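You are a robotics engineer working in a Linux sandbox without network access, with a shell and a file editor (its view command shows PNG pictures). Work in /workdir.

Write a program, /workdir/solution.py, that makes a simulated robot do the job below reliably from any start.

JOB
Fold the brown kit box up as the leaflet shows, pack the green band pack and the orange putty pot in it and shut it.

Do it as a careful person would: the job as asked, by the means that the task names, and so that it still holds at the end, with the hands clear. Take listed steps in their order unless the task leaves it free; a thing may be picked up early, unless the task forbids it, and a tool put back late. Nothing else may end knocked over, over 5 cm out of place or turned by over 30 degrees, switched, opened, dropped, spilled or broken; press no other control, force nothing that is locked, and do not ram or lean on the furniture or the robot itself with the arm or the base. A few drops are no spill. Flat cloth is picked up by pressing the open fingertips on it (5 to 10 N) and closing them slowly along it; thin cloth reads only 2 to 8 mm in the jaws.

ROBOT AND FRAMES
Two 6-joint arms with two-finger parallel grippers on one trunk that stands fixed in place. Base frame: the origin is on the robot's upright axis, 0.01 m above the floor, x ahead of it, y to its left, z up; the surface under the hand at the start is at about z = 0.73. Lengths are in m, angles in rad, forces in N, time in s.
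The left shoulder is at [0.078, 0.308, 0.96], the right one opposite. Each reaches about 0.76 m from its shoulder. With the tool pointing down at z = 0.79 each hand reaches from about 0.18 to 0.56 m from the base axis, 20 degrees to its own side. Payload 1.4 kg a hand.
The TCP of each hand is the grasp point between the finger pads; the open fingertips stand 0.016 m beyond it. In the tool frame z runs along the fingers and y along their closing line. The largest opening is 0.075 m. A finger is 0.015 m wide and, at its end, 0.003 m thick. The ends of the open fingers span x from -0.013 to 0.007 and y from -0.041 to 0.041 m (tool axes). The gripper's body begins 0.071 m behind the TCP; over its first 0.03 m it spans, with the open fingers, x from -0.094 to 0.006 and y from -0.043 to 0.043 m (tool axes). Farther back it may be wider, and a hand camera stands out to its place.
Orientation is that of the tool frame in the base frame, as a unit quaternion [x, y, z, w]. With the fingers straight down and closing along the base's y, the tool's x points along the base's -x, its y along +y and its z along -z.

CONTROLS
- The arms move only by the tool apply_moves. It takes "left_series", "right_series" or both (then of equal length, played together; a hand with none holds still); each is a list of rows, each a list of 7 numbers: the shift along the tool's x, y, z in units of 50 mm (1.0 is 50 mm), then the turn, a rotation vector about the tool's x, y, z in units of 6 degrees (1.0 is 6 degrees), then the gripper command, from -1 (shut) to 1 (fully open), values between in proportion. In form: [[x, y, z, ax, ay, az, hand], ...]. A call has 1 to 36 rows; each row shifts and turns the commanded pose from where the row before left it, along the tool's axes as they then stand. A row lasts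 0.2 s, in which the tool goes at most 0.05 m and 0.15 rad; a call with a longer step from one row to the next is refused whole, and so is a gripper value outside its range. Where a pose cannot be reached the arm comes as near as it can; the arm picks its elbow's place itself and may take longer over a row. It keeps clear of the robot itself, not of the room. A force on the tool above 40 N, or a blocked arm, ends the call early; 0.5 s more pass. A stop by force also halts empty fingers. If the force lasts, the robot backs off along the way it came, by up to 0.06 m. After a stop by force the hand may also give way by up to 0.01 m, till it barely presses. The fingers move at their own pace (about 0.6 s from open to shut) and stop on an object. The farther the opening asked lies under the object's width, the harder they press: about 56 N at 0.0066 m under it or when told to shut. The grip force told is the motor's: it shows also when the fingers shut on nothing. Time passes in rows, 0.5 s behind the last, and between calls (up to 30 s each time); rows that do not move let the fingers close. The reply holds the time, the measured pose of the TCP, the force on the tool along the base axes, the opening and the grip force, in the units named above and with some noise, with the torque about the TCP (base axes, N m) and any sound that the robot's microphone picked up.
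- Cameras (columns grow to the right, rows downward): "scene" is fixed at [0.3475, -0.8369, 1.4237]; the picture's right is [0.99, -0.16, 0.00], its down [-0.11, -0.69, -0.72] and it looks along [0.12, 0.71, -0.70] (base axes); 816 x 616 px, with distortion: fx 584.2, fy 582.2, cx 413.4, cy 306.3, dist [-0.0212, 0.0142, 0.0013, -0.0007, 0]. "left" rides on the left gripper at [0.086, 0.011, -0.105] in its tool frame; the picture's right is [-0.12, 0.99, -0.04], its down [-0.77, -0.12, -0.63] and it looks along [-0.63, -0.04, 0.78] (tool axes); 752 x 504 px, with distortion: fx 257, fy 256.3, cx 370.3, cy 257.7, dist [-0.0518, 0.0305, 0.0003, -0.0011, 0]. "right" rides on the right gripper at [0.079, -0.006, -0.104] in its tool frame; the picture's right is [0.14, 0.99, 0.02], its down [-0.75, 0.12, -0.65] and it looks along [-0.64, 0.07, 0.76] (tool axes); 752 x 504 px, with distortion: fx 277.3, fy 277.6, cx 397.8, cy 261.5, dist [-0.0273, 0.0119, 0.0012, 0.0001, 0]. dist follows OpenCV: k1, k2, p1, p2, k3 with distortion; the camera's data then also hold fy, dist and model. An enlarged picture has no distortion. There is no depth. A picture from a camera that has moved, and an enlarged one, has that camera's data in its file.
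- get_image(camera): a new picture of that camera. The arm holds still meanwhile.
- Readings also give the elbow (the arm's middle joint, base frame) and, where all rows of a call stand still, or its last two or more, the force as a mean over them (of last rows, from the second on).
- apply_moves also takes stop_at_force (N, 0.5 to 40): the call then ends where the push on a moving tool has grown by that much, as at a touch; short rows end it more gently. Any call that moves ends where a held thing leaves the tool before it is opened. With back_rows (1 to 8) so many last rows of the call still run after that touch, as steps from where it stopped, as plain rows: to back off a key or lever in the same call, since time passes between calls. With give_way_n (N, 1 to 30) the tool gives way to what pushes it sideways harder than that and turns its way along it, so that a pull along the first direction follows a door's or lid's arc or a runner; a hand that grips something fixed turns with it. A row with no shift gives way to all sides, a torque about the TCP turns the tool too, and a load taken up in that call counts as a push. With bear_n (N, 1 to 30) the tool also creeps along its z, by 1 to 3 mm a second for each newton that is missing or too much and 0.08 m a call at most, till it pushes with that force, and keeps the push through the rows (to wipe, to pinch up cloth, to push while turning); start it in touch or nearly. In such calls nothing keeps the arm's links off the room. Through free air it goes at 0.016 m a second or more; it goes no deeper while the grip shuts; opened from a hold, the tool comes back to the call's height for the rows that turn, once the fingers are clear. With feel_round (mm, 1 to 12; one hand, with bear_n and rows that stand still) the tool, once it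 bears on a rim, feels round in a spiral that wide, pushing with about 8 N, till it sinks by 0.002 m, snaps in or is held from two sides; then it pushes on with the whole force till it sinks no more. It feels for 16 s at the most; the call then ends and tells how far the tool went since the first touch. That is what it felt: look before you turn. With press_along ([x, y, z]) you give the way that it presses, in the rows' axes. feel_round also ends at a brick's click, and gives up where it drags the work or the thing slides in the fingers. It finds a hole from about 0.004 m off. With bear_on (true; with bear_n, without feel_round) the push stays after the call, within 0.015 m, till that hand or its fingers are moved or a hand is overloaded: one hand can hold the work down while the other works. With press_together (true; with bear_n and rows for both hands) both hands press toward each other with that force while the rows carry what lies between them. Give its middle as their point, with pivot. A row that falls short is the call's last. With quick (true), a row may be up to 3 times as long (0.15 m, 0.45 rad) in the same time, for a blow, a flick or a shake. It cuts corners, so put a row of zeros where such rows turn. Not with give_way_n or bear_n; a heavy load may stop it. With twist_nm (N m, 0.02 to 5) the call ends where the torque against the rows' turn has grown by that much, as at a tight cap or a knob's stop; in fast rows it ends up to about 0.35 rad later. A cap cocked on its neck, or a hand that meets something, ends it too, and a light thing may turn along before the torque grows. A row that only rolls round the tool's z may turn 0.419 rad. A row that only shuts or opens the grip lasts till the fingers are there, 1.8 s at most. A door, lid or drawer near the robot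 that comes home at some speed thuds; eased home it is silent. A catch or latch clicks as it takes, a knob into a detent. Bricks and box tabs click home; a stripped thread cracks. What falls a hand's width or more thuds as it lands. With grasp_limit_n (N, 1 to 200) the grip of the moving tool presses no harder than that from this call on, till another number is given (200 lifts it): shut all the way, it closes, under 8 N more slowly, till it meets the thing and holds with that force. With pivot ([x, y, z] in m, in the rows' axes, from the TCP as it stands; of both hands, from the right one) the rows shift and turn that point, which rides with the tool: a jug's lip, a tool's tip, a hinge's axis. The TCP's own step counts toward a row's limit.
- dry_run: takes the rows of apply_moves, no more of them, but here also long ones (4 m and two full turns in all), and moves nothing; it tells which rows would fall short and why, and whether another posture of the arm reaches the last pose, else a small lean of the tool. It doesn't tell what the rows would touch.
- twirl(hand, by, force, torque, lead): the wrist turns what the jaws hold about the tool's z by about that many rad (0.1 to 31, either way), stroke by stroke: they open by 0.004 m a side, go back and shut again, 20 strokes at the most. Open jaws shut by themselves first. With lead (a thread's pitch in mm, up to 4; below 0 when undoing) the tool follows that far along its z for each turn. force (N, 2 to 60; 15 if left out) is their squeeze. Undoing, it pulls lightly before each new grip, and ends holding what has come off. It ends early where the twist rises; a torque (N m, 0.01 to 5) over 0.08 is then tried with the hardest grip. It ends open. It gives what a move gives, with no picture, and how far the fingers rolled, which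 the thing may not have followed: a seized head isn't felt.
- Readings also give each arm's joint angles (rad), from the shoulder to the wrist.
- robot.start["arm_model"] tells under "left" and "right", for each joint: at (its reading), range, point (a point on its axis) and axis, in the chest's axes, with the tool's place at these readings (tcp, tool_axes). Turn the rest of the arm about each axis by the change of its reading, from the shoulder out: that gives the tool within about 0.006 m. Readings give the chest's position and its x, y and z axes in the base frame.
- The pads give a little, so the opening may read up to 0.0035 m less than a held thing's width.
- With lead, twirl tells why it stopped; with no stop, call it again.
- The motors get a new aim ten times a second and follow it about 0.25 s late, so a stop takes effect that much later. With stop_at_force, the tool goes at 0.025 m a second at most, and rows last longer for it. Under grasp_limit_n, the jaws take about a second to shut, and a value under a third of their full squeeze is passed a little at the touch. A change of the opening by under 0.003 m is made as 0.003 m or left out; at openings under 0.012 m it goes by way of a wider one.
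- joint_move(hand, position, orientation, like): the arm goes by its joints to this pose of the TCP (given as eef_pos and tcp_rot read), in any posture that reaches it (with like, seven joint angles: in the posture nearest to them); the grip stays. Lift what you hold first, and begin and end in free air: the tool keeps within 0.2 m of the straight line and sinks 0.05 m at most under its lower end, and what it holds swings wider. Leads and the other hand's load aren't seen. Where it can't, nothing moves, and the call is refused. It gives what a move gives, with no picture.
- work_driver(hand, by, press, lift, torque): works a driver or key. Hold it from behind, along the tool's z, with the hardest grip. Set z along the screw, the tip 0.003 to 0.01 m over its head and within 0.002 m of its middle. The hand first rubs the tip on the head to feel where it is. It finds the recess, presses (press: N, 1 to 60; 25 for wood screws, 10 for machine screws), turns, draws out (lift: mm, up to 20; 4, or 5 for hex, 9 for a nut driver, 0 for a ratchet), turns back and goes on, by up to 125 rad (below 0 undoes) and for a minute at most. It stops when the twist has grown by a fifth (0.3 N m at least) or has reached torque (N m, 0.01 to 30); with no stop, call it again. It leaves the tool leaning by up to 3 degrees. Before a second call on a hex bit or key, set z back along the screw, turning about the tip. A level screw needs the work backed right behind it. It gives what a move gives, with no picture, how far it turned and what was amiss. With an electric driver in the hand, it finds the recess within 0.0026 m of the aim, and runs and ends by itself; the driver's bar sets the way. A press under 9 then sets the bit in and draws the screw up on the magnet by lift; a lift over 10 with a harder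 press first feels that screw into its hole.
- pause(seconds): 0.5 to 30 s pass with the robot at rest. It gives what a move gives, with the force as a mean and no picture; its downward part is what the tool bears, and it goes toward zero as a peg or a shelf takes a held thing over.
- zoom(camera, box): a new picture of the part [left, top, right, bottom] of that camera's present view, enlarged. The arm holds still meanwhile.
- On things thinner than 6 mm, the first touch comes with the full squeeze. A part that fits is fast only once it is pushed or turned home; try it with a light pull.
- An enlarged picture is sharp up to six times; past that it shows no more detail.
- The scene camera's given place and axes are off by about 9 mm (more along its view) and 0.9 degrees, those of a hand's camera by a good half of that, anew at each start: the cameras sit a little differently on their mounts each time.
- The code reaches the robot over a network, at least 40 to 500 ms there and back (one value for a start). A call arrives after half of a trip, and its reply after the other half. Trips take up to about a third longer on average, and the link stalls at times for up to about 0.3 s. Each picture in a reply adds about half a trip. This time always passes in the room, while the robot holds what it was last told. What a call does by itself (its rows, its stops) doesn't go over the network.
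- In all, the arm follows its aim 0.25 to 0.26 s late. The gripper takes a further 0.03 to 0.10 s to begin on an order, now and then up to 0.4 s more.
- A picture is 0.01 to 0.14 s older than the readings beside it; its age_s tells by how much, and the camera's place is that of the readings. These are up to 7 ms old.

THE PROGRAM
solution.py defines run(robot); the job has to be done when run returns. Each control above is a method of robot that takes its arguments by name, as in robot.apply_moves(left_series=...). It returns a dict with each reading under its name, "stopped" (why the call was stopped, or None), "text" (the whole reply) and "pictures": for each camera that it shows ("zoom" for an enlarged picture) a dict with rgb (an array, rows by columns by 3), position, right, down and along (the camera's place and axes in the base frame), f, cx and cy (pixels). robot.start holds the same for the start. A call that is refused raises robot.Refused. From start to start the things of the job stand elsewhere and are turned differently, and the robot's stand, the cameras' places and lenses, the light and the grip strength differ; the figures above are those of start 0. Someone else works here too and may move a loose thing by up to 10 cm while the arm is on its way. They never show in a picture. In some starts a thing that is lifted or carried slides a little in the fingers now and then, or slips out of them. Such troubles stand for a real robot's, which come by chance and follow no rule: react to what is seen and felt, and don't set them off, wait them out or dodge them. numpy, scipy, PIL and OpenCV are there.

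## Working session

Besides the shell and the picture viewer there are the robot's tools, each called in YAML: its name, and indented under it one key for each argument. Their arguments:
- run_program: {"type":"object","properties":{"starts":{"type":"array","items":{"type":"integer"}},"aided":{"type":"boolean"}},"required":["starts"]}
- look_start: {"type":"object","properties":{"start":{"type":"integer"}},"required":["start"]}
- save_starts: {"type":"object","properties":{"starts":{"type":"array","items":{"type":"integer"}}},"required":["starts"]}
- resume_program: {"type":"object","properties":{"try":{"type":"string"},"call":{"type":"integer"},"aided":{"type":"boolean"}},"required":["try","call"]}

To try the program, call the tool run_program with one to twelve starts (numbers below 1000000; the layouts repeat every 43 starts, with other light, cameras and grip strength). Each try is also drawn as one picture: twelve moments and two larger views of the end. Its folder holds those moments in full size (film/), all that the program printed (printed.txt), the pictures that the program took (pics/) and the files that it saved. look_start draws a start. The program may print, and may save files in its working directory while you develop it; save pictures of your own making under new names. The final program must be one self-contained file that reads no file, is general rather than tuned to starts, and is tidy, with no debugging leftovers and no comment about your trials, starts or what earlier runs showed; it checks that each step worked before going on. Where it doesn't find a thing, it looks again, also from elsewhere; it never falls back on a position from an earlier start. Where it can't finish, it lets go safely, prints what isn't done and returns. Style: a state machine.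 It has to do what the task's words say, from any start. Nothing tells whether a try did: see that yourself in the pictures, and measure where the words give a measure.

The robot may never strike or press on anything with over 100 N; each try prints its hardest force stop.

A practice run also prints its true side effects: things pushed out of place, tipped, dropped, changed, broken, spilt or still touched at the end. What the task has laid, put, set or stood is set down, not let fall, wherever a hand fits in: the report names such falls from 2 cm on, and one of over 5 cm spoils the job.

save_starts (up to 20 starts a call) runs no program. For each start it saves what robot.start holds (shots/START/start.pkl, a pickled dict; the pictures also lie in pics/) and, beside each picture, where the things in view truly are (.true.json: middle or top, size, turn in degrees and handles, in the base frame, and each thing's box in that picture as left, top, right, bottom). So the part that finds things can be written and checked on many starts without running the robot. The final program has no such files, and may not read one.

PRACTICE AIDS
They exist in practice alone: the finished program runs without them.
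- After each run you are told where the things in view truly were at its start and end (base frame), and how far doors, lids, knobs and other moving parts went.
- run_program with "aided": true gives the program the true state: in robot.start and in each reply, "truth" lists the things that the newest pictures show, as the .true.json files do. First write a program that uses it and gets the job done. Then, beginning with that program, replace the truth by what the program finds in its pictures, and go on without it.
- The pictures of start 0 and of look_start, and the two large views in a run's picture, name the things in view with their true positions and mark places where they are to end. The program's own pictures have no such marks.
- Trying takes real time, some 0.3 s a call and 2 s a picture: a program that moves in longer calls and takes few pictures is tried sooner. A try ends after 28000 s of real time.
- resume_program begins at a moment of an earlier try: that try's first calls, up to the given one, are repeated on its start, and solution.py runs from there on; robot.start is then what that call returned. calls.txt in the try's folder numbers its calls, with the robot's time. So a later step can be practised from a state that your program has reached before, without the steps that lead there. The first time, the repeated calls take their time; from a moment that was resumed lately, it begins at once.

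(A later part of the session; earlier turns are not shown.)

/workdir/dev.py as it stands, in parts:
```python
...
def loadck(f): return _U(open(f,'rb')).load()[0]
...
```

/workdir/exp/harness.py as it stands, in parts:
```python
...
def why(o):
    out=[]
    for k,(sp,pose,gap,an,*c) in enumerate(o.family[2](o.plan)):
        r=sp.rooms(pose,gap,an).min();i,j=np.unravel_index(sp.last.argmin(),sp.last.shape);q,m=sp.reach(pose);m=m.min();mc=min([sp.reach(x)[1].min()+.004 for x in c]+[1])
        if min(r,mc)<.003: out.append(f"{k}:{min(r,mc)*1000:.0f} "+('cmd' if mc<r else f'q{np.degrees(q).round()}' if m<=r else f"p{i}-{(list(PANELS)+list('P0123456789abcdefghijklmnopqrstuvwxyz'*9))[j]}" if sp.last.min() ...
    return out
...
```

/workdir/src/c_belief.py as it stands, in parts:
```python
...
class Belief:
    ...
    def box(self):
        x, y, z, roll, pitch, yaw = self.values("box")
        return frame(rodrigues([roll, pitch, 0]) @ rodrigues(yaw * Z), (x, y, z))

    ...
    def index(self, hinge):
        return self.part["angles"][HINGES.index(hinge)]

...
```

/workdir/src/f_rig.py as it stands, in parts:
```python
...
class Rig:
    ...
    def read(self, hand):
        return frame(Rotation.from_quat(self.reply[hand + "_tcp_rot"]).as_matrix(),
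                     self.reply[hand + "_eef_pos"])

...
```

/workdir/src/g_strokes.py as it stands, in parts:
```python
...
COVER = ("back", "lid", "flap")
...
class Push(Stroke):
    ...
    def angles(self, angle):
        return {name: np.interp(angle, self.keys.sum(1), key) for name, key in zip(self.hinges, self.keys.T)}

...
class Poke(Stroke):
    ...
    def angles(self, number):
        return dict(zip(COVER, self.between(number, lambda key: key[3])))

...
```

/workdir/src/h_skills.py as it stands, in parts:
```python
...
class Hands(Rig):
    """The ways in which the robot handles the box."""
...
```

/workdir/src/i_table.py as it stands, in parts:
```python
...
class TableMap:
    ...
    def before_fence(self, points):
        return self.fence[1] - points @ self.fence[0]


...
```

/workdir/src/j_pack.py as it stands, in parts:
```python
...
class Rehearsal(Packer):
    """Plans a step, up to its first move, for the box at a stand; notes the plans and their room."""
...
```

```bash
cd /workdir && cat src/e_room.py && cat src/f_rig.py
```

```text
# ----------------------------------------------------------------------------
# Room to move
# ----------------------------------------------------------------------------

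DIRECTIONS = np.array([heading(137.5 * i) * np.sqrt(1 - z * z) + z * Z
                       for i, z in enumerate(np.linspace(0.005, 0.995, 90))] + [X, Y, Z])
AMPLE, ENOUGH, TIGHT, HOPELESS = 20 * MM, 3 * MM, -4.5 * MM, -60 * MM
PADDING = np.repeat([7 * MM, 14 * MM], [len(hand_parts(0.0)), len(LINK_PARTS)])
MOST_STRAIN = 0.12
FINGER_PARTS = 6
ASIDE = [heading(bearing) * distance for distance in (0.04, 0.08, 0.13) for bearing in range(0, 360, 45)]
CHANCE = np.random.default_rng(0)


class Trouble(Exception):
    """A step did not work."""


class NoRoom(Trouble):
    """A step cannot be made where things now stand."""


class Unseen(Trouble):
    """The pictures do not show what they should."""


def extents(parts, directions):
    along = parts.transpose(1, 0, 2).astype(np.float32) @ directions
    return along.min(0), along.max(0)


def distances(these, those):
    """The gaps between two sets of convex pieces that are given by their extents."""
    return np.maximum(these[0][:, None] - those[1], those[0] - these[1][:, None]).max(2)


class Space:
    """What one arm has to keep clear of: the box, and convex pieces with the distances to be kept."""

    def __init__(self, hand, offsets, box, angles, pieces, touching):
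        self.hand, self.offsets, self.box, self.angles, self.touching = hand, offsets, box, angles, touching
        faces = [unit(np.cross(piece[1] - piece[0], Z)) for piece, _ in pieces if np.ptp(piece[:, :2]) > 1]
        self.directions = np.vstack([DIRECTIONS, box[:3, :2].T, *faces]).T.astype(np.float32)
        self.pieces = np.concatenate([extents(piece[None], self.directions) for piece, _ in pieces], 1)
        self.needs = np.array([np.broadcast_to(need, 2) for _, need in pieces]).T
        self.load = np.zeros((0, 8, 3))
        self.folded = functools.lru_cache(50)(self.fold)

    def fold(self, changes):
        """The extents of all pieces with the box so folded, and the distances that each arm part keeps."""
        frames = panel_frames({**self.angles, **dict(changes)})
        slabs = np.array([apply(self.box @ frames[name], panel.slab) for name, panel in PANELS.items()])
        fingers = [-1 if name in self.touching or pose[2, 2] > 0.99 > 100 * pose[2, 3] else 5 * MM
                   for name, pose in frames.items()]
        needs = np.c_[[fingers, [4 * MM] * len(PANELS)], self.needs]
        others = len(hand_parts(0.0)) + len(LINK_PARTS) + len(self.load) - FINGER_PARTS
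        return (np.concatenate([extents(slabs, self.directions), self.pieces], 1),
                np.repeat(needs, (FINGER_PARTS, others), 0))

    def reach(self, pose):
        """The joints for a pose, and their margins to the limits, counted like distances."""
        joints, stretch = solve_joints(self.hand, pose)
        both = np.array([joints, joints + self.offsets])
        margins = np.minimum(both - JOINT_LOW, JOINT_HIGH - both).min(0)
        return joints, np.append(margins * 0.1, stretch) - 5 * MM

    def rooms(self, pose, gap, angles=()):
        """The spare distances of the arm at this pose: to its limits, to the table and to each piece."""
        joints, margins = self.reach(pose)
        parts = np.concatenate([arm_parts(self.hand, pose, round(gap, 3), joints), apply(pose, self.load)])
        pieces, needs = self.folded(tuple(dict(angles).items()))
        self.last = distances(extents(parts, self.directions), pieces) - needs
        return np.r_[margins, parts[4:, :, 2].min() - self.box[2, 3] - 6 * MM, self.last.min(0)]

    def room(self, pose, gap):
        return self.rooms(pose, gap).min()

    def sweep(self, corners):
        """The poses along straight lines in joint space."""
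        for a, b in zip(corners, corners[1:]):
            count = int(np.abs((b - a) * [3, 3, 2, 1.5, 1.5, 1]).max() / 0.13) + 1
            for share in np.arange(1, count + 1) / count:
                yield forward(self.hand, a + (b - a) * share)

    def route(self, start, goal, gap):
        """Poses that lead through free air from start to goal."""
        def joints(pose):
            return solve_joints(self.hand, pose)[0]

        ends = joints(start), joints(goal)
        if self.room(goal, gap) < 3 * TIGHT:
            raise Trouble("the %s hand's way is barred" % self.hand)
        ends_room = [min(self.room(pose, gap), 10 * MM) - 3 * MM for pose in (start, goal)]

        def shortfall(pose):
            return min(10 * MM, *(room + 0.1 * np.linalg.norm(pose[:3, 3] - end[:3, 3])
                                  for room, end in zip(ends_room, (start, goal)))) - self.room(pose, gap)

        def detours():
            yield []
            for height in (0.03, 0.06, 0.1, 0.15):
                over = [joints(shifted(pose, height * Z)) for pose in (start, goal)]
                yield from (over[:1], over[1:], over)
            for way, height in itertools.product(ASIDE, (0.02, 0.06, 0.12)):
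                out, back = ([joints(shifted(pose, way + up * Z)) for up in (0, height)] for pose in (start, goal))
                yield from (back[::-1], out, out + back[::-1])
            for spread in np.linspace(0.1, 0.6, 400):
                share = CHANCE.random()
                yield [end + (PARKED[self.hand] - end) * share * CHANCE.random(6) + CHANCE.normal(0, spread / 2, 6)
                       for end in ends]

        for detour in detours():
            corners = [ends[0], *detour, ends[1]]
            if all(shortfall(pose) <= 0 for pose in self.sweep(corners)):
                return list(self.sweep(corners))[:-1] + [goal]
        raise Trouble("the %s arm finds no free way" % self.hand)


PARKED = {"left": np.array([0.7, -0.05, 0.2, 1.2, 0.0, 0.0]),
          "right": np.array([-0.7, -0.05, 0.2, 1.2, 0.0, 0.0])}


class Option:
    """One way to use a hand: a plan that is made from numbers between bounds, and the room that it has.

    The plan's stands are the space, pose, opening and folds at which it needs room, and any command
    that goes beyond the pose.
    """

    def __init__(self, family, shares):
        make, bounds, stands = self.family = family
        self.shares = np.clip(shares, 0, 1)
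        self.plan = make(*(low + share * (high - low) for (low, high), share in zip(bounds, self.shares)))
        self.poses, rooms = list(self.plan.poses), [self.plan.spare]
        for space, pose, gap, angles, *commands in stands(self.plan):
            rooms.append(space.rooms(pose, gap, angles))
            for command in commands:
                strain = np.linalg.norm((command - pose)[:3, 3])
                rooms.append(np.append(space.reach(command)[1] + 4 * MM, (MOST_STRAIN - strain) / 3))
            self.poses += [(p, round(gap, 3)) for p in (pose, *commands)]
        self.rooms = np.concatenate(rooms)

    def extents(self):
        parts = np.concatenate([arm_parts(self.plan.hand, *pose) for pose in self.poses])
        low, high = extents(parts, DIRECTIONS.T.astype(np.float32))
        padding = np.tile(PADDING.astype(np.float32), len(self.poses))[:, None]
        return low - padding, high + padding


class Team:
    """An option for one hand, or one for each hand."""

    def __init__(self, options, pair_cost=None):
        self.options, self.pair_cost = options, pair_cost
        self.plans = [option.plan for option in options]
        self.shares = np.concatenate([option.shares for option in options])
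        rooms, costs = [option.rooms for option in options], [plan.cost for plan in self.plans]
        if len(options) == 2:
            apart = distances(*(option.extents for option in options)).min(1)
            rooms.append(apart.reshape(len(options[0].poses), -1).min(1))
            costs.append(pair_cost(*self.plans) if pair_cost else 0)
        rooms = np.concatenate(rooms)
        self.room = rooms.min()
        self.misfit = np.r_[0.08 * np.maximum(1 - rooms / AMPLE, 0) ** 2, np.sqrt(np.add(costs, MM))]
        self.cost = self.misfit @ self.misfit

    def changed(self, change):
        changes = np.split(change, [len(self.options[0].shares)])
        return Team([Option(option.family, option.shares + part) if part.any() else option
                     for option, part in zip(self.options, changes)], self.pair_cost)

    def improved(self, steps):
        """The team after some damped Gauss-Newton steps."""
        if not steps or not len(self.shares):
            return self
        nudges = np.where(self.shares < 0.5, 0.01, -0.01)
        slopes = np.array([self.changed(nudge).misfit - self.misfit for nudge in np.diag(nudges)]).T / nudges
        slopes[:, (self.shares % 1 == 0) & (self.misfit @ slopes * nudges > 0)] = 0
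        for damping in (1, 8, 60, 400):
            normal = slopes.T @ slopes + damping * self.cost * np.eye(len(nudges))
            better = self.changed(-np.linalg.solve(normal, self.misfit @ slopes))
            if better.cost < 0.99 * self.cost:
                return better.improved(steps - 1)
        return self


def cheapest(teams, count):
    return sorted(teams, key=lambda team: team.cost)[:count]


def best_teams(firsts, seconds=(), pair_cost=None):
    """Searches families of options, for one hand or for two, for the most room at the least cost."""
    def draw(families, count, kept, steps):
        for family in families:
            drawn = CHANCE.normal(0.5, 0.3, (count if family[1] else 1, len(family[1])))
            for team in cheapest([Team([Option(family, shares)]) for shares in drawn], kept):
                if team.room > HOPELESS:
                    yield team.improved(steps)

    teams = [team for team in draw(firsts, 14, 2, 2) if team.room > HOPELESS / 3]
    if teams and seconds:
        teams = [Team(first.options + second.options, pair_cost) for second in draw(seconds, 120, 12, 1)
                 for first in teams if first.plans[0].hand != second.plans[0].hand]
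    for kept, steps in ((10, 1), (4, 3), (2, 10)):
        teams = [team.improved(steps) for team in cheapest(teams, kept)]
    return teams


def roomiest(*search):
    """The room of the best team, and its plans."""
    teams = []
    for earlier in range(3):
        teams = cheapest(teams + best_teams(*search), 1)
        if teams and teams[0].room > ENOUGH - earlier * 2.5 * MM:
            break
    log_team(teams)
    return (teams[0].room, teams[0].plans) if teams else (HOPELESS, None)


# ----------------------------------------------------------------------------
# Moving and looking
# ----------------------------------------------------------------------------

OPEN, SHUT = 0.075, 0.0
GUARD = 22
OTHER = {"left": "right", "right": "left"}


class Rig:
    """Drives the robot in true base-frame poses, and keeps the belief up to date."""

    def __init__(self, robot):
        self.robot = robot
        self.reply = robot.start
        self.belief = Belief(robot.start)
        self.scene = View("scene", robot.start["pictures"]["scene"])
        self.command = {hand: self.read(hand) for hand in HANDS}
        self.opening = {hand: self.gap(hand) for hand in HANDS}
        self.adrift = set()
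        self.clicked = False
        self.locked = ()
        self.obstacles = {}
        self.hold = None
        self.expected = {}

    def call(self, control, **arguments):
        reply = getattr(self.robot, control)(**arguments)
        if "left_eef_pos" in reply:
            self.reply = reply
            self.clicked |= bool(re.search("heard:.*click", reply["text"]))
        return reply

    def read(self, hand):
        return frame(Rotation.from_quat(self.reply[hand + "_tcp_rot"]).as_matrix(),
                     self.reply[hand + "_eef_pos"])

    def gap(self, hand):
        return self.reply[hand + "_finger_gap"]

    def pose(self, hand):
        return self.belief.true_pose(hand, self.read(hand))

    def aim(self, hand):
        return self.belief.true_pose(hand, self.command[hand])

    def lag(self, hand):
        """How far the fingertips are from where they are told to be."""
        return apply(self.read(hand), TIP) - apply(self.command[hand], TIP)

    def rows(self, goals, step):
        """Cuts goals into rows: the goal's number, and for each hand its read pose and opening."""
        now, rows = {hand: (self.command[hand], self.opening[hand]) for hand in goals[0]}, []
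        for number, goal in enumerate(goals):
            ends, count = dict(now), 1
            for hand, end in goal.items():
                pose, opening = now[hand]
                if np.isscalar(end):
                    now[hand] = ends[hand] = pose, end
                    continue
                end, wanted = end if isinstance(end, tuple) else (end, opening)
                ends[hand] = within_reach(hand, self.belief.read_pose(hand, end)), wanted
                way = inverse(pose) @ ends[hand][0]
                turn = np.linalg.norm(rotvec(way[:3, :3])) / min(0.145, 12 * step)
                count = max(count, int(max(np.linalg.norm(way[:3, 3]) / step, turn,
                                           abs(wanted - opening) / step)) + 1)
            for share in np.arange(1, count + 1) / count:
                rows.append((number, {hand: (blend(pose, ends[hand][0], share), opening + (ends[hand][1] - opening) * share)
                                      for hand, (pose, opening) in now.items()}))
            now = ends
        return rows

    def move_together(self, goals, step=0.045, **options):
        """Takes the hands through goals; each gives a hand a pose, an opening, or both."""
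        rows = self.rows(goals, step)
        for first in range(0, len(rows), 36):
            series = {hand + "_series": [] for hand in goals[0]}
            for _, row in rows[first:first + 36]:
                for hand, (pose, opening) in row.items():
                    way = inverse(self.command[hand]) @ pose
                    series[hand + "_series"].append([float(v) for v in (
                        *(way[:3, 3] / 0.05), *(np.degrees(rotvec(way[:3, :3])) / 6),
                        np.clip(2 * opening / OPEN - 1, -1, 1))])
                    self.command[hand], self.opening[hand] = pose, opening
            reply = self.call("apply_moves", **series, **options)
            if reply["stopped"] or "out of reach" in reply["text"]:
                for hand in HANDS if reply["stopped"] else goals[0]:
                    self.command[hand] = self.read(hand)
                    self.adrift.add(hand)
                released = re.search(r"row (\d+).*left the tool", reply["text"])
                if not released:
                    raise Trouble("a move was cut short")
                number, row = rows[:first + int(released[1])][-1]
                self.opening.update({hand: opening for hand, (_, opening) in row.items()})
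                self.move_together(goals[number:], step, **options)
                return

    def move(self, hand, path, step=0.045, **options):
        self.move_together([{hand: goal} for goal in path], step, **options)

    @property
    def table(self):
        return self.belief.box[2, 3] - HALF_CARD

    def space(self, hand, touching=(), alone=False, box=None):
        """The space for an arm: beside the other one as it stands, or alone."""
        other = OTHER[hand]
        pieces = [(block(*PLATFORM), 10 * MM),
                  *((piece, (-1, 0) if name[0] in touching else 0) for name, piece in self.obstacles.items())]
        if not alone:
            pieces += zip(arm_parts(other, self.pose(other), self.gap(other)), 2 * PADDING)
        offsets = solve_joints(hand, self.read(hand))[0] - solve_joints(hand, self.pose(hand))[0]
        return Space(hand, offsets, self.belief.box if box is None else box, self.belief.angles, pieces, touching)

    def travel(self, hand, goal, gap):
        if np.linalg.norm((self.aim(hand) - goal) * (0.1, 0.1, 0.1, 1)) > 0.08:
            self.belief.loosen_arm(hand)
        route = self.space(hand).route(self.aim(hand), goal, gap)
        self.opening[hand] = gap
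        self.move(hand, route, grasp_limit_n=200)
        self.anchor(hand)

    def anchor(self, hand):
        """A stop leaves the commanded pose only roughly known; a move by the joints, in free air, sets it anew."""
        if hand in self.adrift:
            pose = self.command[hand]
            with contextlib.suppress(self.robot.Refused):
                if not self.call("joint_move", hand=hand, position=pose[:3, 3].tolist(),
                                 orientation=Rotation.from_matrix(pose[:3, :3]).as_quat().tolist(),
                                 like=list(self.reply[hand + "_joint angles"]))["stopped"]:
                    self.adrift.remove(hand)

    def park(self, hand):
        goal = forward(hand, PARKED[hand])
        if np.abs(self.aim(hand) - goal).max() > 0.02:
            self.travel(hand, goal, self.opening[hand])

    def settle(self, hand, pose, step=0.015):
        """Goes to a pose in free air and makes up for the arm's lag; gives the amount made up."""
        self.move(hand, [pose], step, stop_at_force=GUARD)
        trim = -0.7 * np.clip(self.lag(hand), -4 * MM, 4 * MM)
        self.move(hand, [shifted(pose, trim)], step)
        return trim

    def bearing(self, hand):
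        return self.reply[hand + "_ft_force"][2]

    def land(self, hand, pose):
        """Lowers the fingertips at this pose till they touch; gives the command that just takes them there."""
        trim = self.settle(hand, shifted(pose, 6 * MM * Z)) * [1, 1, 0]
        free = np.clip(self.lag(hand)[2], 2 * MM, 5 * MM)
        for depth in np.arange(1, 19, 1.7) * MM:
            self.move(hand, [shifted(pose, trim - depth * Z)], 0.004)
            lag = self.lag(hand)[2]
            if self.bearing(hand) > (6 if lag > 3 * MM else 8) or lag > free + 6 * MM:
                self.where(hand)
                return shifted(pose, trim + (apply(self.pose(hand), TIP) - apply(pose, TIP)) * Z)
        raise Trouble("the fingertips met nothing")

    def felt_height(self, hand, tip, height):
        """Takes in that this point of the tool touches at this height in the box's frame."""
        point = apply(self.pose(hand), tip)
        slopes = np.r_[Z, np.cross(point, Z)] @ self.belief.tool_slopes(hand, self.read(hand))
        slopes[self.belief.part["box"]] -= np.r_[Z, np.cross(point - self.belief.box[:3, 3], Z)]
        miss = height - apply(inverse(self.belief.box), point)[2] - 0.07 * MM * self.bearing(hand)
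        log('felt', round(miss * 1000, 1))
        if abs(miss) > 7 * MM:
            raise Trouble("the fingertips came down on something else")
        self.belief.measure(slopes, miss, 0.4 * MM)

    def picture(self, name):
        """A hand camera's picture, or the scene camera's enlarged round the box; arms masked."""
        if name == "scene":
            frames = panel_frames(self.belief.angles)
            corners = np.vstack([apply(frames[n], panel.outline) for n, panel in PANELS.items()])
            camera = self.belief.camera(self.scene)[0]
            pixels = self.scene.pixels(apply(inverse(camera) @ self.belief.box, corners))
            low = np.clip(pixels.min(0) - 35, 0, self.scene.size - 60)
            high = np.clip(pixels.max(0) + 35, 60, self.scene.size)
            reply = self.call("zoom", camera=name, box=[int(v) for v in (*low, *high)])
            view = View(name, reply["pictures"]["zoom"])
        else:
            view = View(name, self.call("get_image", camera=name)["pictures"][name])
        self.mask_robot(view)
        return view

    def mask_robot(self, view):
        parts = [block(*PLATFORM)]
        for hand in HANDS:
            links, own = self.belief.links(hand, self.read(hand)), hand_parts(self.gap(hand))
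            parts += [apply(self.pose(hand), p) for p in (own[:-2] if hand == view.name else own)]
            parts += [apply(links[index], p) for index, p in LINK_PARTS]
        to_camera = inverse(self.belief.camera(view)[0])
        view.hide([apply(to_camera, part) for part in parts])

    def overview(self):
        view = View("scene", self.call("get_image", camera="scene")["pictures"]["scene"])
        self.mask_robot(view)
        return view

    def look(self, *names):
        """Brings the belief up to date, with the folds that the last stroke is expected to have left."""
        self.take_in([self.picture(name) for name in names], self.expected)

    def take_in(self, views, folds, upset=False):
        """Fits the box to these views; where it is not as believed, searches the table and the creases' angles."""
        angles = self.belief.angles
        raised = [name for name in HINGES if name not in self.locked and max(angles[name], angles.get(PANELS[name].parent, 0)) > 5]
        for name in raised if folds else ():
            self.belief.expect(name, angles[name], max(self.belief.doubt(name), 2.5))
        best = search_folds(self.belief, views, folds)
        if best.share < 0.6:
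            moved = copy.deepcopy(self.belief)
            locate_box(moved, [*views, self.overview()], np.arange(-48, 49, 4), folds)
            best = max(best, search_folds(moved, views, folds), key=lambda fit: fit.score)
        if best.share < 0.6 or upset:
            best = search_knocks(best, views, raised)
        report(self.belief, views, folds, best.share, best.belief)
        if best.share < 0.45:
            raise Unseen("the box does not look as expected")
        self.belief.mean, self.belief.cov, self.expected = best.belief.mean, best.belief.cov, {}
```

```bash
cd /workdir && cat dev.py mk ed.py; ls runs/087_start2 | head -50; W=170 ./B 087:2 640 700
```

```text
import glob,pickle,sys,json,time,os
for f in sorted(glob.glob('/workdir/src/[a-z]_*.py')): exec(compile(open(f).read(),f,'exec'))
np.set_printoptions(precision=2,suppress=True,linewidth=200)
def dbg(view,scale=1):
    im=view.rgb[...,::-1].copy();sk,miss,top,met=view.debug
    for p,f,m in zip(sk.pixels,sk.free,met):
        cv2.circle(im,tuple(int(round(x*16)) for x in p),20,((0,255,0) if f else (255,255,0)) if m else ((0,0,255) if f else (255,0,255)),-1,cv2.LINE_AA,4)
    return im
def tile(ims,cols=3,w=600,out='/workdir/tmp/m.png'):
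    h=max(int(i.shape[0]*w/i.shape[1]) for i in ims);rows=(len(ims)+cols-1)//cols;M=np.zeros((rows*h,cols*w,3),'u1')
    for k,i in enumerate(ims):
        i=cv2.resize(i,(w,int(i.shape[0]*w/i.shape[1])),interpolation=cv2.INTER_AREA);M[k//cols*h:k//cols*h+i.shape[0],k%cols*w:k%cols*w+w]=i
    cv2.imwrite(out,M)
def vset(d):
    v=View.__new__(View);d=dict(d);v.rgb=cv2.imdecode(d.pop('jpg'),1);v.hidden=cv2.imdecode(d.pop('hid'),0);v.__dict__.update(d);v.smooth=cv2.GaussianBlur(v.rgb.astype(np.float32),(0,0),0.8)+8;return v
def loadfit(f):
    d=pickle.load(open(f,'rb'));b=Belief.__new__(Belief);b.__dict__.update(d['belief']);return b,[vset(v) for v in d['views']],d
class _U(pickle.Unpickler):
    def persistent_load(s,p): return None if p[0]=='robot' else vset(p[1]) if p[0]=='view' else globals()[p[1]]
def loadck(f): return _U(open(f,'rb')).load()[0]
log=print
_h=open('/workdir/exp/harness.py').read();exec(_h[_h.index('def upgrade'):_h.index('_restore=')])
_lf=loadfit
def loadfit(f):
    b,v,d=_lf(f);return upgrade(b),v,d
#!/bin/bash
cd /workdir; cat src/[a-z]_*.py exp/harness.py $1 > solution.py; echo "CK='$2'" >> solution.py; python3 -m py_compile solution.py
def sub(f,a,b,n=1):
    p='/workdir/'+(f if '/' in f else __import__('glob').glob(f'/workdir/src/{f}_*.py')[0][9:]);s=open(p).read()
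    assert s.count(a)>=1 and (n==0 or s.count(a)==n),(f,s.count(a),a[:60]);open(p,'w').write(s.replace(a,b))
def span(f,a,z,b):
    """replace from the start of a up to (not including) z"""
    p='/workdir/'+(f if '/' in f else __import__('glob').glob(f'/workdir/src/{f}_*.py')[0][9:]);s=open(p).read()
    assert s.count(a)==1,(f,s.count(a),a[:60]);i=s.index(a);j=s.index(z,i+1) if z else len(s);open(p,'w').write(s[:i]+b+s[j:])
calls.txt
ck021.pkl
ck049.pkl
ck071.pkl
ck112.pkl
ck146.pkl
ck185.pkl
ck203.pkl
ck228.pkl
ck244.pkl
ck252.pkl
ck279.pkl
ck304.pkl
ck365.pkl
ck402.pkl
ck418.pkl
ck432.pkl
ck459.pkl
ck476.pkl
ck493.pkl
ck519.pkl
ck559.pkl
ck580.pkl
ck597.pkl
ck618.pkl
ck638.pkl
ck646.pkl
film
film.png
fit010.pkl
fit018.pkl
fit023.pkl
fit032.pkl
fit049.pkl
fit051.pkl
fit071.pkl
fit076.pkl
fit081.pkl
fit084.pkl
fit094.pkl
fit112.pkl
fit116.pkl
fit124.pkl
fit146.pkl
fit152.pkl
fit157.pkl
fit160.pkl
fit169.pkl
fit185.pkl
fit187.pkl
#641 in hand 0.89 [-4.9 2 3.5] [-1.2 1.4 -3.3]
#641 fit l 0.76 0 -5 2 -1 rim=81/86 inner=99/93
#646 item green 0.86 [351 -63 736] 82 [352 -53 744] -96.0 0 CK
#646 TROUBLE the hands have no room for the next step
#654 fit slr 0.80 3 -9 1 0 rim=81/86 inner=99/93 back=40/40 lid=20/19
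#654 TROUBLE the hands have no room for the next step
#661 fit slr 0.80 3 -7 1 0 rim=81/86 inner=99/93 back=40/40 lid=19/19
#661 TROUBLE the hands have no room for the next step
#670 fit slr 0.81 3 -7 1 0 rim=81/86 inner=99/93 back=40/40 lid=19/19
```

```bash
cd /workdir && grep -n -A14 '^#646' runs/087_start2/printed.txt | cut -c1-220 | head -40; cat exp/harness.py; cat src/j_pack.py | sed -n 1,70p
```

```text
import pickle, os, time, traceback, copy, base64
np.set_printoptions(precision=1,suppress=True,linewidth=200)
VERB=1;SHOW=None
_log=open('log.txt','w');_N=[0];_T={}
def log(*a): print(f'#{_N[0]}',*a,file=_log,flush=True)
_NAMES={'right side':'near','left side':'far','back wall':'back','front wall':'front','wall top':'rim','inner wall':'inner','lid':'lid','lid flap':'flap','right lid wing':'near wing','left lid wing':'far wing','right back ear':'near back ear','left back ear':'far back ear','right front ear':'near front ear','left front ear':'far front ear','brown kit box':'B'}
def _short(n): return ''.join(w[0] for w in n.split()) if ' ' in n else n
_S={}
def _new(n,v):
    if abs(_S.get(n,0)-v)>2: _S[n]=v;return True
def _truth(r):
    T={}
    for t in r.get('truth') or []:
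        n=t['name'].replace('brown kit box ','');T[_NAMES.get(n,n)]=t
    return T
_call=Rig.call
def call(self,control,**a):
    r=_call(self,control,**a);_N[0]+=1
    if control in('get_image','zoom'): _T.update(_truth(r))
    elif control!='dry_run':
        ex=[l for l in r['text'].split('\n') if not l.startswith(('stops so','left_','right_','time_s','chest','left joints','right joints'))]
        if ex or r['stopped']: log('TEXT',r['stopped'],ex)
    return r
Rig.call=call
def where(self,*hands):
    Bi=inverse(self.belief.box)
    for h in hands: log(f't{self.reply["time_s"]}',h,'tip',apply(Bi@self.pose(h),TIP)*1000,'lag',Bi[:3,:3]@self.lag(h)*1000,'F',Bi[:3,:3]@self.reply[h+'_ft_force'],'gap',round(self.gap(h)*1000,1),self.reply[h+'_gripper_force'],'tilt',np.degrees((Bi@self.pose(h))[:2,2]*-1))
Rig.where=where
def _vget(self):
    d={k:v for k,v in self.__dict__.items() if k not in('smooth','debug','rgb','hidden','contrast')}
    d['jpg']=cv2.imencode('.jpg',self.rgb,[cv2.IMWRITE_JPEG_QUALITY,96,cv2.IMWRITE_JPEG_SAMPLING_FACTOR,cv2.IMWRITE_JPEG_SAMPLING_FACTOR_444])[1];d['hid']=cv2.imencode('.png',self.hidden)[1];return d
def _vset(d):
    v=View.__new__(View);d=dict(d);v.rgb=cv2.imdecode(d.pop('jpg'),1);v.hidden=cv2.imdecode(d.pop('hid'),0);v.__dict__.update(d);v.smooth=cv2.GaussianBlur(v.rgb.astype(np.float32),(0,0),0.8)+8;return v
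def report(belief,views,folds,share,found):
    pickle.dump(dict(belief=copy.deepcopy(belief.__dict__),views=[_vget(v) for v in views],truth=dict(_T),folds=folds),open(f'fit{_N[0]:03d}.pkl','wb'))
    A=found.angles
    s=' '.join(f"{_short(n)}={A[n]:.0f}"+(f"~{found.doubt(n):.0f}" if found.doubt(n)>3 else '')+(f"/{_T[n]['now']:.0f}" if n in _T else '') for n in HINGES if n in folds or n in _T and abs(A[n]-_T[n]['now'])>4)
    b=_T.get('B')
    log('fit',''.join(v.name[0] for v in views),f'{share:.2f}',(found.box[:2,3]*1000).round(0),f'{found.yaw:.0f}',*(['d',((found.box[:3,3]-b['centre'])*1000).round(0),round((found.yaw-b['yaw'])%360-180),f"tilt{b['tilt']}" if b['tilt'] else ''] if b else []),s,*_moved())
    _T.clear()
def _moved():
    t=_T.get('blue shorts')
    if t:
        c=np.array(t['centre'][:2])*1000;_S.setdefault('sh0',c)
        if np.abs(c-_S.setdefault('sh',c)).max()>4: _S['sh']=c;yield f"SHORTS {c-_S['sh0']}"
def report_item(item,pose,share):
    t=_T.get(item.name)
    if pose is not None: log('item',item.name[:5],round(share,2),(pose[:3,3]*1000).round(),round(bearing_of(pose[:3,0])),*([np.array(t['centre'])*1000,t['yaw'],t.get('tilt')] if t else []))
def checkpoint(g,state):
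    g.state=state and state.__name__;g.__dict__.pop('survey',0);save(g,g.state)
    if g.state==globals().get('UNTIL',0): raise SystemExit
class _P(pickle.Pickler):
    def persistent_id(s,o):
        if o is _ROBOT[0]: return ('robot',)
        if isinstance(o,View): return ('view',_vget(o))
        if isinstance(o,type) and globals().get(o.__name__) is o and o.__module__==__name__: return ('cls',o.__name__)
class _U(pickle.Unpickler):
    def persistent_load(s,p): return _ROBOT[0] if p[0]=='robot' else _vset(p[1]) if p[0]=='view' else globals()[p[1]]
_ROBOT=[None]
def save(obj,tag=''):
    with open(f'ck{_N[0]:03d}.pkl','wb') as f: _P(f).dump((obj,_N[0]))
    log('CK',tag,f't{obj.reply["time_s"]:.0f}')
def restore(robot,path):
    _ROBOT[0]=robot;obj,_N[0]=_U(open('/workdir/runs/'+path,'rb')).load();return obj
def run(robot):
    _ROBOT[0]=robot
    try: main(robot)
    except SystemExit: pass
    except Exception: log(traceback.format_exc())
def main(robot):
    if 'FAKE' in globals() or not CK: g=Job(robot)
    else:
        g=restore(robot,CK);g.call('pause',seconds=.5);g.survey=getattr(g,g.state)
    g.run()
def ang(g,*cams):
    if not VERB: return
    for c in cams: g.call('get_image',camera=c)
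    s=' '.join(f"{_short(n)}={_T[n]['now']:.1f}" for n in HINGES if n in _T and _new(n,_T[n]['now']));_T.clear();log(f't{g.reply["time_s"]}',s)
def fine(g,cam,*names):
    g.call('get_image',camera=cam);log('A',*(f"{_short(n)}={_T[n]['now']:.0f}" for n in names or FRONT+('near','far') if n in _T));_T.clear()
_REH=[0];_ri=Rehearsal.__init__
def _rinit(*a):
    _REH[0]=1
    try: _ri(*a)
    finally: _REH[0]=0
Rehearsal.__init__=_rinit
def log_team(teams):
    if not _REH[0] or 'FAKE' in globals() and teams and teams[0].room<0: log('rehearsed' if _REH[0] else 'roomiest', *(teams and (round(teams[0].room * 1000, 1), round(teams[0].cost * 1000), *teams[0].plans, *[why(o) for o in teams[0].options if teams[0].room < 0])))
def why(o):
    out=[]
    for k,(sp,pose,gap,an,*c) in enumerate(o.family[2](o.plan)):
        r=sp.rooms(pose,gap,an).min();i,j=np.unravel_index(sp.last.argmin(),sp.last.shape);q,m=sp.reach(pose);m=m.min();mc=min([sp.reach(x)[1].min()+.004 for x in c]+[1])
        if min(r,mc)<.003: out.append(f"{k}:{min(r,mc)*1000:.0f} "+('cmd' if mc<r else f'q{np.degrees(q).round()}' if m<=r else f"p{i}-{(list(PANELS)+list('P0123456789abcdefghijklmnopqrstuvwxyz'*9))[j]}" if sp.last.min()<=r else 'table'))
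    return out
def upgrade(b):
    if 'left play' not in b.part:
        n=len(b.mean);b.mean=np.r_[b.mean,np.zeros(12)];c=np.zeros((n+12,)*2);c[:n,:n]=b.cov;c[n:,n:]=np.eye(12)*1e-8;b.cov=c
        b.part['left play']=n+np.arange(6);b.part['right play']=n+6+np.arange(6)
    return b
_restore=restore
def restore(*a):
    g=_restore(*a);upgrade(g.belief);return g


# ----------------------------------------------------------------------------
# Packing
# ----------------------------------------------------------------------------

STOWAGE = np.array([78, 65]) * MM
PINCH = 11 * MM


def stowed_by(item, place):
    """How far an item at this place in the box keeps from where wings and flap come down."""
    return STOWAGE - np.abs(apply(place, item.body)[:, :2]).max(0)


def straddle(lean, roll, gap):
    """The tool with its lowest fingertip on the ground and the middle of its pads over the origin."""
    rot = spin(Y, -lean) @ DOWN
    pose = frame(spin(X, roll)) @ tip_pose(rot[:, 2] * 9 * MM, rot, TIP - 4 * MM * X * (1 - abs(rot[2, 0])))
    return shifted(pose, -min(apply(pose, lowest_tip(rot, side * gap / 2))[2] for side in SIGNS) * Z)


class Take(Plan):
    """The jaws take an item by its sides, after it has been drawn aside; closing, they turn it square."""

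    touching = ("flat",)

    def __init__(self, item, box, hand, end, aside, turn, lean, roll, along, slack):
        self.item, self.hand, self.aside, self.lean, self.along = item, hand, aside, lean, along
        askew = 0 if item.round else abs(turn)
        self.gap = min(item.size[1] + slack + 0.55 * MM * askew, OPEN)
        self.local = frame(spin(Z, end), aside * Y) @ frame(spin(Z, turn), along * X) @ straddle(lean, roll, self.gap)
        points = apply(self.local, [TIP + side * self.gap / 2 * Y for side in (0, *SIGNS)])
        if aside:
            points = np.vstack([points, item.body + aside * Y])
        outside = (np.abs(apply(inverse(box) @ item.pose, points)) - PANELS["floor"].outline.max(0))[:, :2].max(1)
        self.spare = [(outside * np.sign(outside[0])).min() - (15 * MM if aside else 4 * MM)]
        self.cost = (lean ** 2 / 130 + roll ** 2 / 8 + askew ** 2 / 15 + 3.5 * abs(aside / MM) ** 0.5) * MM
        self.cost += 0.2 * (along / item.size[0]) ** 2 + 2 * (22 * MM - slack)
        self.text = f"Take {hand} {item.name[:5]} e{end:.0f} s{aside*1000:.0f} t{turn:.0f} l{lean:.0f} r{roll:.0f} a{along*1000:.0f} g{self.gap*1000:.0f}"

    def __repr__(self):
        return self.text

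    def pose(self, up):
        return shifted(self.item.pose @ self.local, up * Z)

    def stands(self, box):
        return [(self.pose(up), self.gap, ()) for up in (3 * MM, 0.05)]


class Nudge(Plan):
    """Shut fingertips feel for the top of a long item, hook behind it and draw it to where it can be taken."""

    touching, gap = ("flat",), SHUT

    def __init__(self, take, hand, veer, turn, lean):
        self.hand, self.item, self.aside = hand, take.item, take.aside
        bearing = bearing_of(self.item.pose[:3, 3] - SHOULDER[hand]) + veer
        self.rot = attitude(bearing + turn, bearing + 180, lean)
        self.berth = (9 + 7 * np.tan(np.radians(lean))) * MM
        self.cost = (lean ** 2 / 130 + turn ** 2 / 400) * MM
        self.text = f"Nudge {hand} v{veer:.0f} t{turn:.0f} l{lean:.0f}"

    def __repr__(self):
        return self.text

    def pose(self, up, aside=0):
        return tip_pose(apply(self.item.pose, (0, aside, self.item.size[2] + up)), self.rot, lowest_tip(self.rot))
```

```bash
cd /workdir && sed -n 70,300p src/j_pack.py; grep -E '^#(646|654)' runs/087_start2/log.txt | cut -c1-200 | head -30
```

```text
    def path(self):
        behind = -np.sign(self.aside) * (self.item.size[1] / 2 + self.berth)
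        end = behind + self.aside + np.sign(self.aside) * 6 * MM
        return [self.pose(up * MM, aside) for up, aside in ((8, 0), (8, behind), (-12, behind), (-12, end), (40, end))]

    def stands(self, box):
        return [(pose, SHUT, ()) for pose in (self.pose(0.05), *self.path())]


class Put(Plan):
    """Sets a held item down in the box; if the hand leans less than it did, the floor turns it level in the jaws."""

    def __init__(self, item, other, others, hand, taken, about, turn, x, y, lean, roll):
        self.item, self.hand, self.gap, self.tilt = item, hand, item.size[1] + 9 * MM, abs(lean - taken)
        self.place = frame(spin(Z, about + turn), (x, y, HALF_CARD))
        self.local = straddle(lean, roll, self.gap)
        fingers = apply(self.pose(IDENTITY, 0), hand_parts(round(self.gap, 3))[:2].reshape(-1, 3))
        reach = (np.vstack([apply(self.place, item.body), fingers]) @ ROUND.T).max(0)
        apart = max(((apply(place, other.body) @ ROUND.T).min(0) - reach).max() for place in others)
        self.spare = np.r_[2 * stowed_by(item, self.place), apart - (8 * MM if other.packed is None else 0)]
        self.cost = (self.tilt ** 2 / 40 + roll ** 2 / 4) * MM
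        self.text = f"Put {hand} {x*1000:.0f},{y*1000:.0f} y{about+turn:.0f} l{lean:.0f} r{roll:.0f} {self.spare*1000}"

    def __repr__(self):
        return self.text

    def pose(self, box, up):
        along = 0 if self.item.round else apply(self.item.grip, TIP - PINCH * Z)[0]
        return box @ self.place @ shifted(self.local, along * X + up * Z)

    def hover(self, box):
        return self.pose(box, 0.075 + 0.7 * self.item.size[0] * np.sin(np.radians(self.tilt)))

    def stands(self, box):
        return [(pose, self.gap, ()) for pose in (self.pose(box, 2 * MM), self.pose(box, 0.04), self.hover(box))]


class Packer(Hands):
    """Finds the items, takes them and sets them down in the box."""

    def __init__(self, robot):
        super().__init__(robot)
        self.items, self.map, self.taken = make_items(), None, None

    @property
    def loose(self):
        return [item for item in self.items if item.packed is None]

    def sight(self, item, views):
        """Takes in where these views show an item lying; tells whether they do."""
        pose, share = max((item.find(self.belief, self.map, view) for view in views), key=lambda found: found[1])
        report_item(item, pose, share)
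        if share > 0.6:
            if item.pose is not None and pose[:3, 0] @ item.pose[:3, 0] < 0:
                pose = pose @ frame(spin(Z, 180))
            item.pose, self.obstacles[item.name] = pose, apply(pose, item.bulk)
            place = inverse(self.belief.box) @ pose
            if self.locked and stowed_by(item, place).min() > -4 * MM:
                item.packed = place
                del self.obstacles[item.name]
        return share > 0.6

    def seek(self, item):
        """Looks for an item where it was last seen, and then all over the table."""
        centre = self.belief.box[:3, 3]
        targets = [] if item.pose is None else [item.pose[:3, 3]]
        for target in targets + [centre + way for way in (0.15 * X, 0 * X, 0.12 * X - 0.15 * Y)]:
            for hand, turn in itertools.product(HANDS[::1 if target[1] > -0.05 else -1], (0, 45)):
                with contextlib.suppress(NoRoom):
                    view = self.peer(hand, target, turn)
                    for other in self.loose:
                        if other is not item:
                            self.sight(other, [view])
                    if self.sight(item, [view]):
                        return
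        raise Trouble("the %s is not to be seen" % item.name)

    def peer(self, hand, target, turn=0):
        self.park(OTHER[hand])
        self.travel(hand, self.viewpoint(hand, target, turn, 0, 0.13), OPEN)
        return self.picture(hand)

    def takes(self, item):
        found = []
        for hand in HANDS:
            way = (item.pose[:3, 3] - SHOULDER[hand])[:2]
            far = np.interp(np.linalg.norm(way), (0.5, 0.7), (0, 1))
            if item.round:
                choices, turn, along = [[bearing_of(way) - bearing_of(item.pose[:3, 0])], [0]], 100 - 75 * far, 9 * MM
            else:
                nearer = -np.sign(item.pose[0, 1])
                choices, turn, along = [(0, 180), np.array([0, 35, 85, 130, -40]) * MM * nearer], 22, 32 * MM
            found += self.families(Take, (item, self.belief.box, hand), choices,
                                   [(-turn, turn), (45 * far - 10, 55), (-10, 10), (-along, 0), (13 * MM, 22 * MM)])
        return found

    def puts(self, take):
        other, = (each for each in self.items if each is not take.item)
        others = [other.packed] if other.packed is not None else other.berths
        return self.families(Put, (take.item, other, others, take.hand, take.lean), [(-90, -45, 0, 45, 90) * 2],
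                             [(-25, 25), (-0.05, 0.05), (-0.038, 0.038), (-15, 35), (-8, 8)])

    def choose_for(self, item, families):
        """The best plan for handling an item, which does not count as being in the way itself."""
        body = self.obstacles.pop(item.name)
        try:
            return self.choose(families)[0]
        finally:
            self.obstacles[item.name] = body

    def way_to_fetch(self, item):
        """A plan that takes an item so that it can be put into the box, or first draws it aside for that."""
        take = self.choose_for(item, self.takes(item))
        item.grip = shifted(straddle(take.lean, 0, 0), take.along * X + 2 * MM * Z)
        self.choose_for(item, self.puts(take))
        if not take.aside:
            return take
        return self.choose_for(item, self.families(Nudge, (take,), [HANDS * 2], [(-40, 40), (-90, 90), (15, 60)]))

    def fetch(self, item):
        """Takes or nudges an item; plans anew where the hand, once over it, sees it lie elsewhere."""
        for _ in range(3):
            plan = self.way_to_fetch(item)
            hand, expected = plan.hand, plan.pose(0.05)
            self.park(OTHER[hand])
            self.travel(hand, expected, plan.gap)
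            if not self.sight(item, [self.picture(hand)]):
                break
            if np.linalg.norm(apply(plan.pose(0.05), WRIST) - apply(expected, WRIST)) < 0.02:
                trim = (self.land(hand, plan.pose(0)) - plan.pose(0))[:3, 3]
                return self.nudge(plan, trim) if plan.aside else self.take(plan, trim)
        raise Trouble("the %s is no longer where it was" % item.name)

    def nudge(self, nudge, trim):
        self.move(nudge.hand, [shifted(pose, trim) for pose in nudge.path()], 0.006)

    def take(self, take, trim):
        hand, item = take.hand, take.item
        self.move(hand, [shifted(take.pose(2.5 * MM), trim), SHUT, SHUT], 0.01, grasp_limit_n=14)
        self.where(hand)
        if not -6 * MM < self.gap(hand) - item.size[1] < 9 * MM:
            raise Trouble("the jaws have missed the %s" % item.name)
        self.taken = take
        del self.obstacles[item.name]
        self.move(hand, [take.pose(0.05)], 0.02)

    def carrying(self, hand):
        return bool(self.taken) and self.taken.hand == hand and self.gap(hand) > self.taken.item.size[1] / 2

    def carry(self, goal):
        hand, item = self.taken.hand, self.taken.item
        space = self.space(hand)
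        space.load = apply(inverse(item.grip), block(*zip(item.body.min(0) - 8 * MM, item.body.max(0) + 8 * MM)))[None]
        self.move(hand, space.route(self.aim(hand), goal, self.gap(hand)), 0.03)
        self.anchor(hand)

    def check_grip(self):
        """Sees how the item now sits in the jaws, and where the box is below it."""
        hand, item = self.taken.hand, self.taken.item
        view = self.picture(hand)
        camera, (rays, plain) = self.belief.camera(view)[0], item.rays(view)
        if not self.carrying(hand):
            raise Trouble("the %s has slipped out of the jaws" % item.name)
        pose = self.pose(hand) @ inverse(item.grip)
        own = unit(rays) @ unit(apply(inverse(camera), pose[:3, 3])) > 0.8
        if own.any():
            seen, share = item.fit(camera, rays[own], plain[own], [pose], (0.012, 0.001, 0.004, 0.02, 0.15, 0.02))
            log('in hand', round(share, 2), (inverse(pose) @ seen)[:3, 3] * 1000, np.degrees(rotvec((inverse(pose) @ seen)[:3, :3])))
            pose = seen if share > 0.3 else pose
        item.grip = inverse(pose) @ self.pose(hand)
        view.hide([apply(inverse(camera) @ pose, item.body[::5])])
        self.take_in([view], {})

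    def put(self):
        hand, item, belief = self.taken.hand, self.taken.item, self.belief
        put, = self.choose(self.puts(self.taken))
        self.carry(put.hover(belief.box))
        self.check_grip()
        trim = self.settle(hand, put.hover(belief.box))
        self.set_down(shifted(put.pose(belief.box, 0), trim), put.gap, 0.075)
        item.pose = belief.box @ put.place
        if not self.sight(item, [self.picture(hand)]):
            self.seek(item)

    def set_down(self, pose, gap, lift):
        hand = self.taken.hand
        self.move(hand, [shifted(pose, 1.5 * MM * Z)], 0.01, stop_at_force=GUARD)
        self.where(hand)
        self.taken = None
        self.move(hand, [gap, gap, gap, shifted(pose, lift * Z)], 0.015)


class Rehearsal(Packer):
    """Plans a step, up to its first move, for the box at a stand; notes the plans and their room."""

    def __init__(self, hands, stand, step):
        vars(self).update(vars(hands), belief=copy.deepcopy(hands.belief), stand=stand, plans=[], room=np.inf)
        self.elsewhere = (stand != hands.belief.stand).any()
        if self.elsewhere:
            self.hold = None
            self.belief.expect_box(*stand, MM, 1)
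        with contextlib.suppress(Trouble):
            step(self)

    def choose(self, *search):
        room, plans = roomiest(*search)
        self.room = min(self.room, room)
        self.plans.append(plans)
        return plans or self.travel()

    @property
    def strain(self):
        return sum(plan.cost for plans in self.plans for plan in plans or ()) - 20 * min(self.room, ENOUGH)

    def travel(self, *_):
        raise Trouble("a rehearsal makes no moves")

    move = travel
#646 item green 0.86 [351. -63. 736.] 82 [352. -53. 744.] -96.0 0
#646 CK shut t1250
#646 stand [383. -65.   3.] -17.1 0
#646 stand [385. -64.   3.] -17.3 0
#646 stand [385. -64.  -7.] -17.7 0
#646 stand [385. -64.  13.] -60.0 0
#646 stand [410. -62.   3.] -17.2 0
#646 stand [360. -66.   3.] -17.1 0
#646 stand [385. -99.   3.] -6.2 0
#646 stand [385. -29.   3.] -60.0 0
#646 stand [360. -66. -15.] -4.8 0
#646 stand [410. -62.  21.] -12.0 0
#646 TROUBLE the hands have no room for the next step
#654 fit slr 0.80 [386. -69.] 4 d [ 3. -9.  1.] 0  rim=81/86 inner=99/93 back=40/40 lid=20/19
#654 stand [386. -69.   4.] -17.6 0
#654 stand [385. -64.   3.] -17.6 0
#654 stand [385. -64.  -7.] -18.4 0
#654 stand [385. -64.  13.] -60.0 0
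#654 stand [410. -62.   3.] -17.7 0
#654 stand [360. -66.   3.] -17.5 0
#654 stand [385. -99.   3.] -6.4 0
#654 stand [385. -29.   3.] -60.0 0
#654 stand [360. -66. -15.] -4.7 0
#654 stand [410. -62.  21.] -13.5 0
#654 TROUBLE the hands have no room for the next step
```

```bash
cd /workdir && cat > tmp/s1.py <<'E'
exec(open('dev.py').read())
_h=open('exp/harness.py').read();exec(_h[_h.index('def why'):_h.index('def upgrade')])
def log_team(teams):
    print('  ',*(teams and (round(teams[0].room * 1000, 1), round(teams[0].cost * 1000), *teams[0].plans, *[why(o) for o in teams[0].options if teams[0].room < 0.003])))
for f in sys.argv[1:]:
    g=loadck('runs/'+f);b=g.belief
    print(f,b.stand,[round(b.angles[n]) for n in COVER],g.map.before_fence(b.box[:3,3]),[(k,(v.min(0)*1000).round(),(v.max(0)*1000).round()) for k,v in g.obstacles.items()] if len(sys.argv)<3 else '')
    for d in ((0,0,0),(0,-.035,0)):
        Rehearsal(g,b.stand+d,Hands.shut_lid)
E
python3 tmp/s1.py 087_start2/ck646.pkl; python3 tmp/s1.py 087_start5/ck845.pkl 087_start13/ck718.pkl 087_start14/ck777.pkl 087_start9/ck859.pkl 087_start3/ck677.pkl 087_start11/ck683.pkl
```

```text
087_start2/ck646.pkl [ 0.38 -0.07  3.37] [42, 17, 68] 0.16949586361638075 [(('flat', 2), array([ 780., -280.,    0.]), array([ 936., -128.,  743.])), (('flat', 4), array([ 748., -424.,    0.]), array([ 892., -324.,  743.])), (('flat', 7), array([ 556., -128.,    0.]), array([684., 108., 743.])), (('cloth', 8), array([ 308., -800.,    0.]), array([ 568., -516.,  803.])), (('border', 0.125), array([-1081.,     5.,     0.]), array([ 990., 1149.,  858.])), (('border', 0), array([ -854., -1041.,     0.]), array([ 249., 1009.,  733.]))]
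   6.5 3 Poke right lid at0 f-1 p6 s0.0 g75
   -17.3 285 Poke left lid at2 f-1 p-0 s-0.6 g0 ['0:-15 p8-4', '1:-14 p9-4', '2:-17 p8-4', '7:-1 p8-4', '8:-15 p8-4', '9:-7 p8-4']
   6.7 3 Poke right lid at-0 f-1 p5 s0.0 g75
   -5.6 43 Poke left lid at2 f-1 p-1 s0.1 g0 ['0:-6 p9-4', '1:1 p9-4', '8:-6 p9-4']
087_start5/ck845.pkl [0.38 0.08 2.2 ] [41, 19, 69] 0.17224416259616993 
   7.8 2 Poke right lid at0 f-1 p4 s0.0 g75
   -12.3 175 Poke left lid at-2 f-1 p0 s-0.5 g0 ['0:-12 p8-3', '1:-9 p9-3', '2:-12 p8-3', '7:2 p8-3', '8:-12 p8-3', '9:-2 p8-3']
   7.6 2 Poke right lid at-0 f-1 p4 s-0.0 g75
   -1.6 34 Poke left lid at-0 f-1 p13 s-0.1 g0 ['0:-2 p9-3', '1:-2 p9-3', '2:0 p8-3', '8:-2 p9-3']
087_start13/ck718.pkl [ 0.39 -0.02  2.79] [39, 18, 71] 0.16838862153901574 
   6.9 3 Poke right lid at0 f-1 p4 s0.0 g75
   -18.6 352 Poke left lid at-13 f-1 p0 s0.2 g0 ['0:-16 p8-4', '1:-18 p9-4', '2:-19 p8-4', '7:-2 p8-4', '8:-16 p8-4', '9:-9 p8-4']
   7.2 3 Poke right lid at-0 f-1 p3 s0.1 g75
   -10.5 108 Poke left lid at-1 f-1 p13 s-0.7 g0 ['0:-8 p9-4', '1:-11 p9-4', '2:-5 p8-4', '8:-8 p9-4']
087_start14/ck777.pkl [ 0.38 -0.1   3.19] [37, 15, 65] 0.17064761985648294 
   -1.7 21 Poke right lid at-1 f-1 p8 s-0.0 g75 ['0:-2 table', '8:-2 table']
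   -18.7 311 Poke left lid at-30 f-1 p-0 s-0.2 g0 ['0:-19 p8-4', '1:-12 p9-4', '2:-14 p8-4', '7:1 p8-4', '8:-19 p8-4', '9:-4 p8-4']
   -2.1 25 Poke right lid at-0 f-1 p9 s-0.1 g75 ['0:-2 table', '8:-2 table']
   -6.0 51 Poke left lid at-10 f-1 p-9 s0.0 g0 ['0:-6 p9-4', '1:0 p9-4', '8:-6 p9-4']
087_start9/ck859.pkl [ 0.39 -0.05  3.98] [35, 18, 71] 0.1643626971990259 
   -1.0 19 Poke right lid at0 f-1 p1 s-0.0 g75 ['0:-1 table', '8:-1 table']
  
   -1.2 21 Poke right lid at-1 f-1 p4 s-0.1 g75 ['0:-1 table', '8:-1 table']
   -13.1 150 Poke left lid at-19 f-1 p12 s-0.6 g0 ['0:-7 p9-5', '1:-10 p9-5', '2:-13 p8-5', '8:-7 p9-5', '9:-0 p8-5']
087_start3/ck677.pkl [ 0.38 -0.    3.88] [41, 16, 66] 0.16666605932292955 
   5.5 4 Poke right lid at-0 f-1 p5 s0.0 g75
   -17.6 327 Poke left lid at-0 f-1 p0 s-0.0 g0 ['0:-18 p8-4', '1:-16 p9-4', '2:-17 p8-4', '7:-0 p8-4', '8:-18 p8-4', '9:-7 p8-4']
   4.7 4 Poke right lid at-0 f-1 p5 s-0.1 g75
   -6.9 80 Poke left lid at4 f-1 p11 s-0.3 g0 ['0:-7 p9-4', '1:-6 p9-4', '2:-5 p8-4', '8:-7 p9-4']
087_start11/ck683.pkl [ 0.39 -0.03  3.01] [41, 18, 67] 0.17651995152736913 
   7.1 3 Poke right lid at-0 f-1 p3 s-0.0 g75
  
   7.3 3 Poke right lid at-0 f-1 p4 s0.0 g75
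   1.7 11 Poke left lid at-3 f-1 p-1 s-0.1 g0 ['2:2 p8-5']
```

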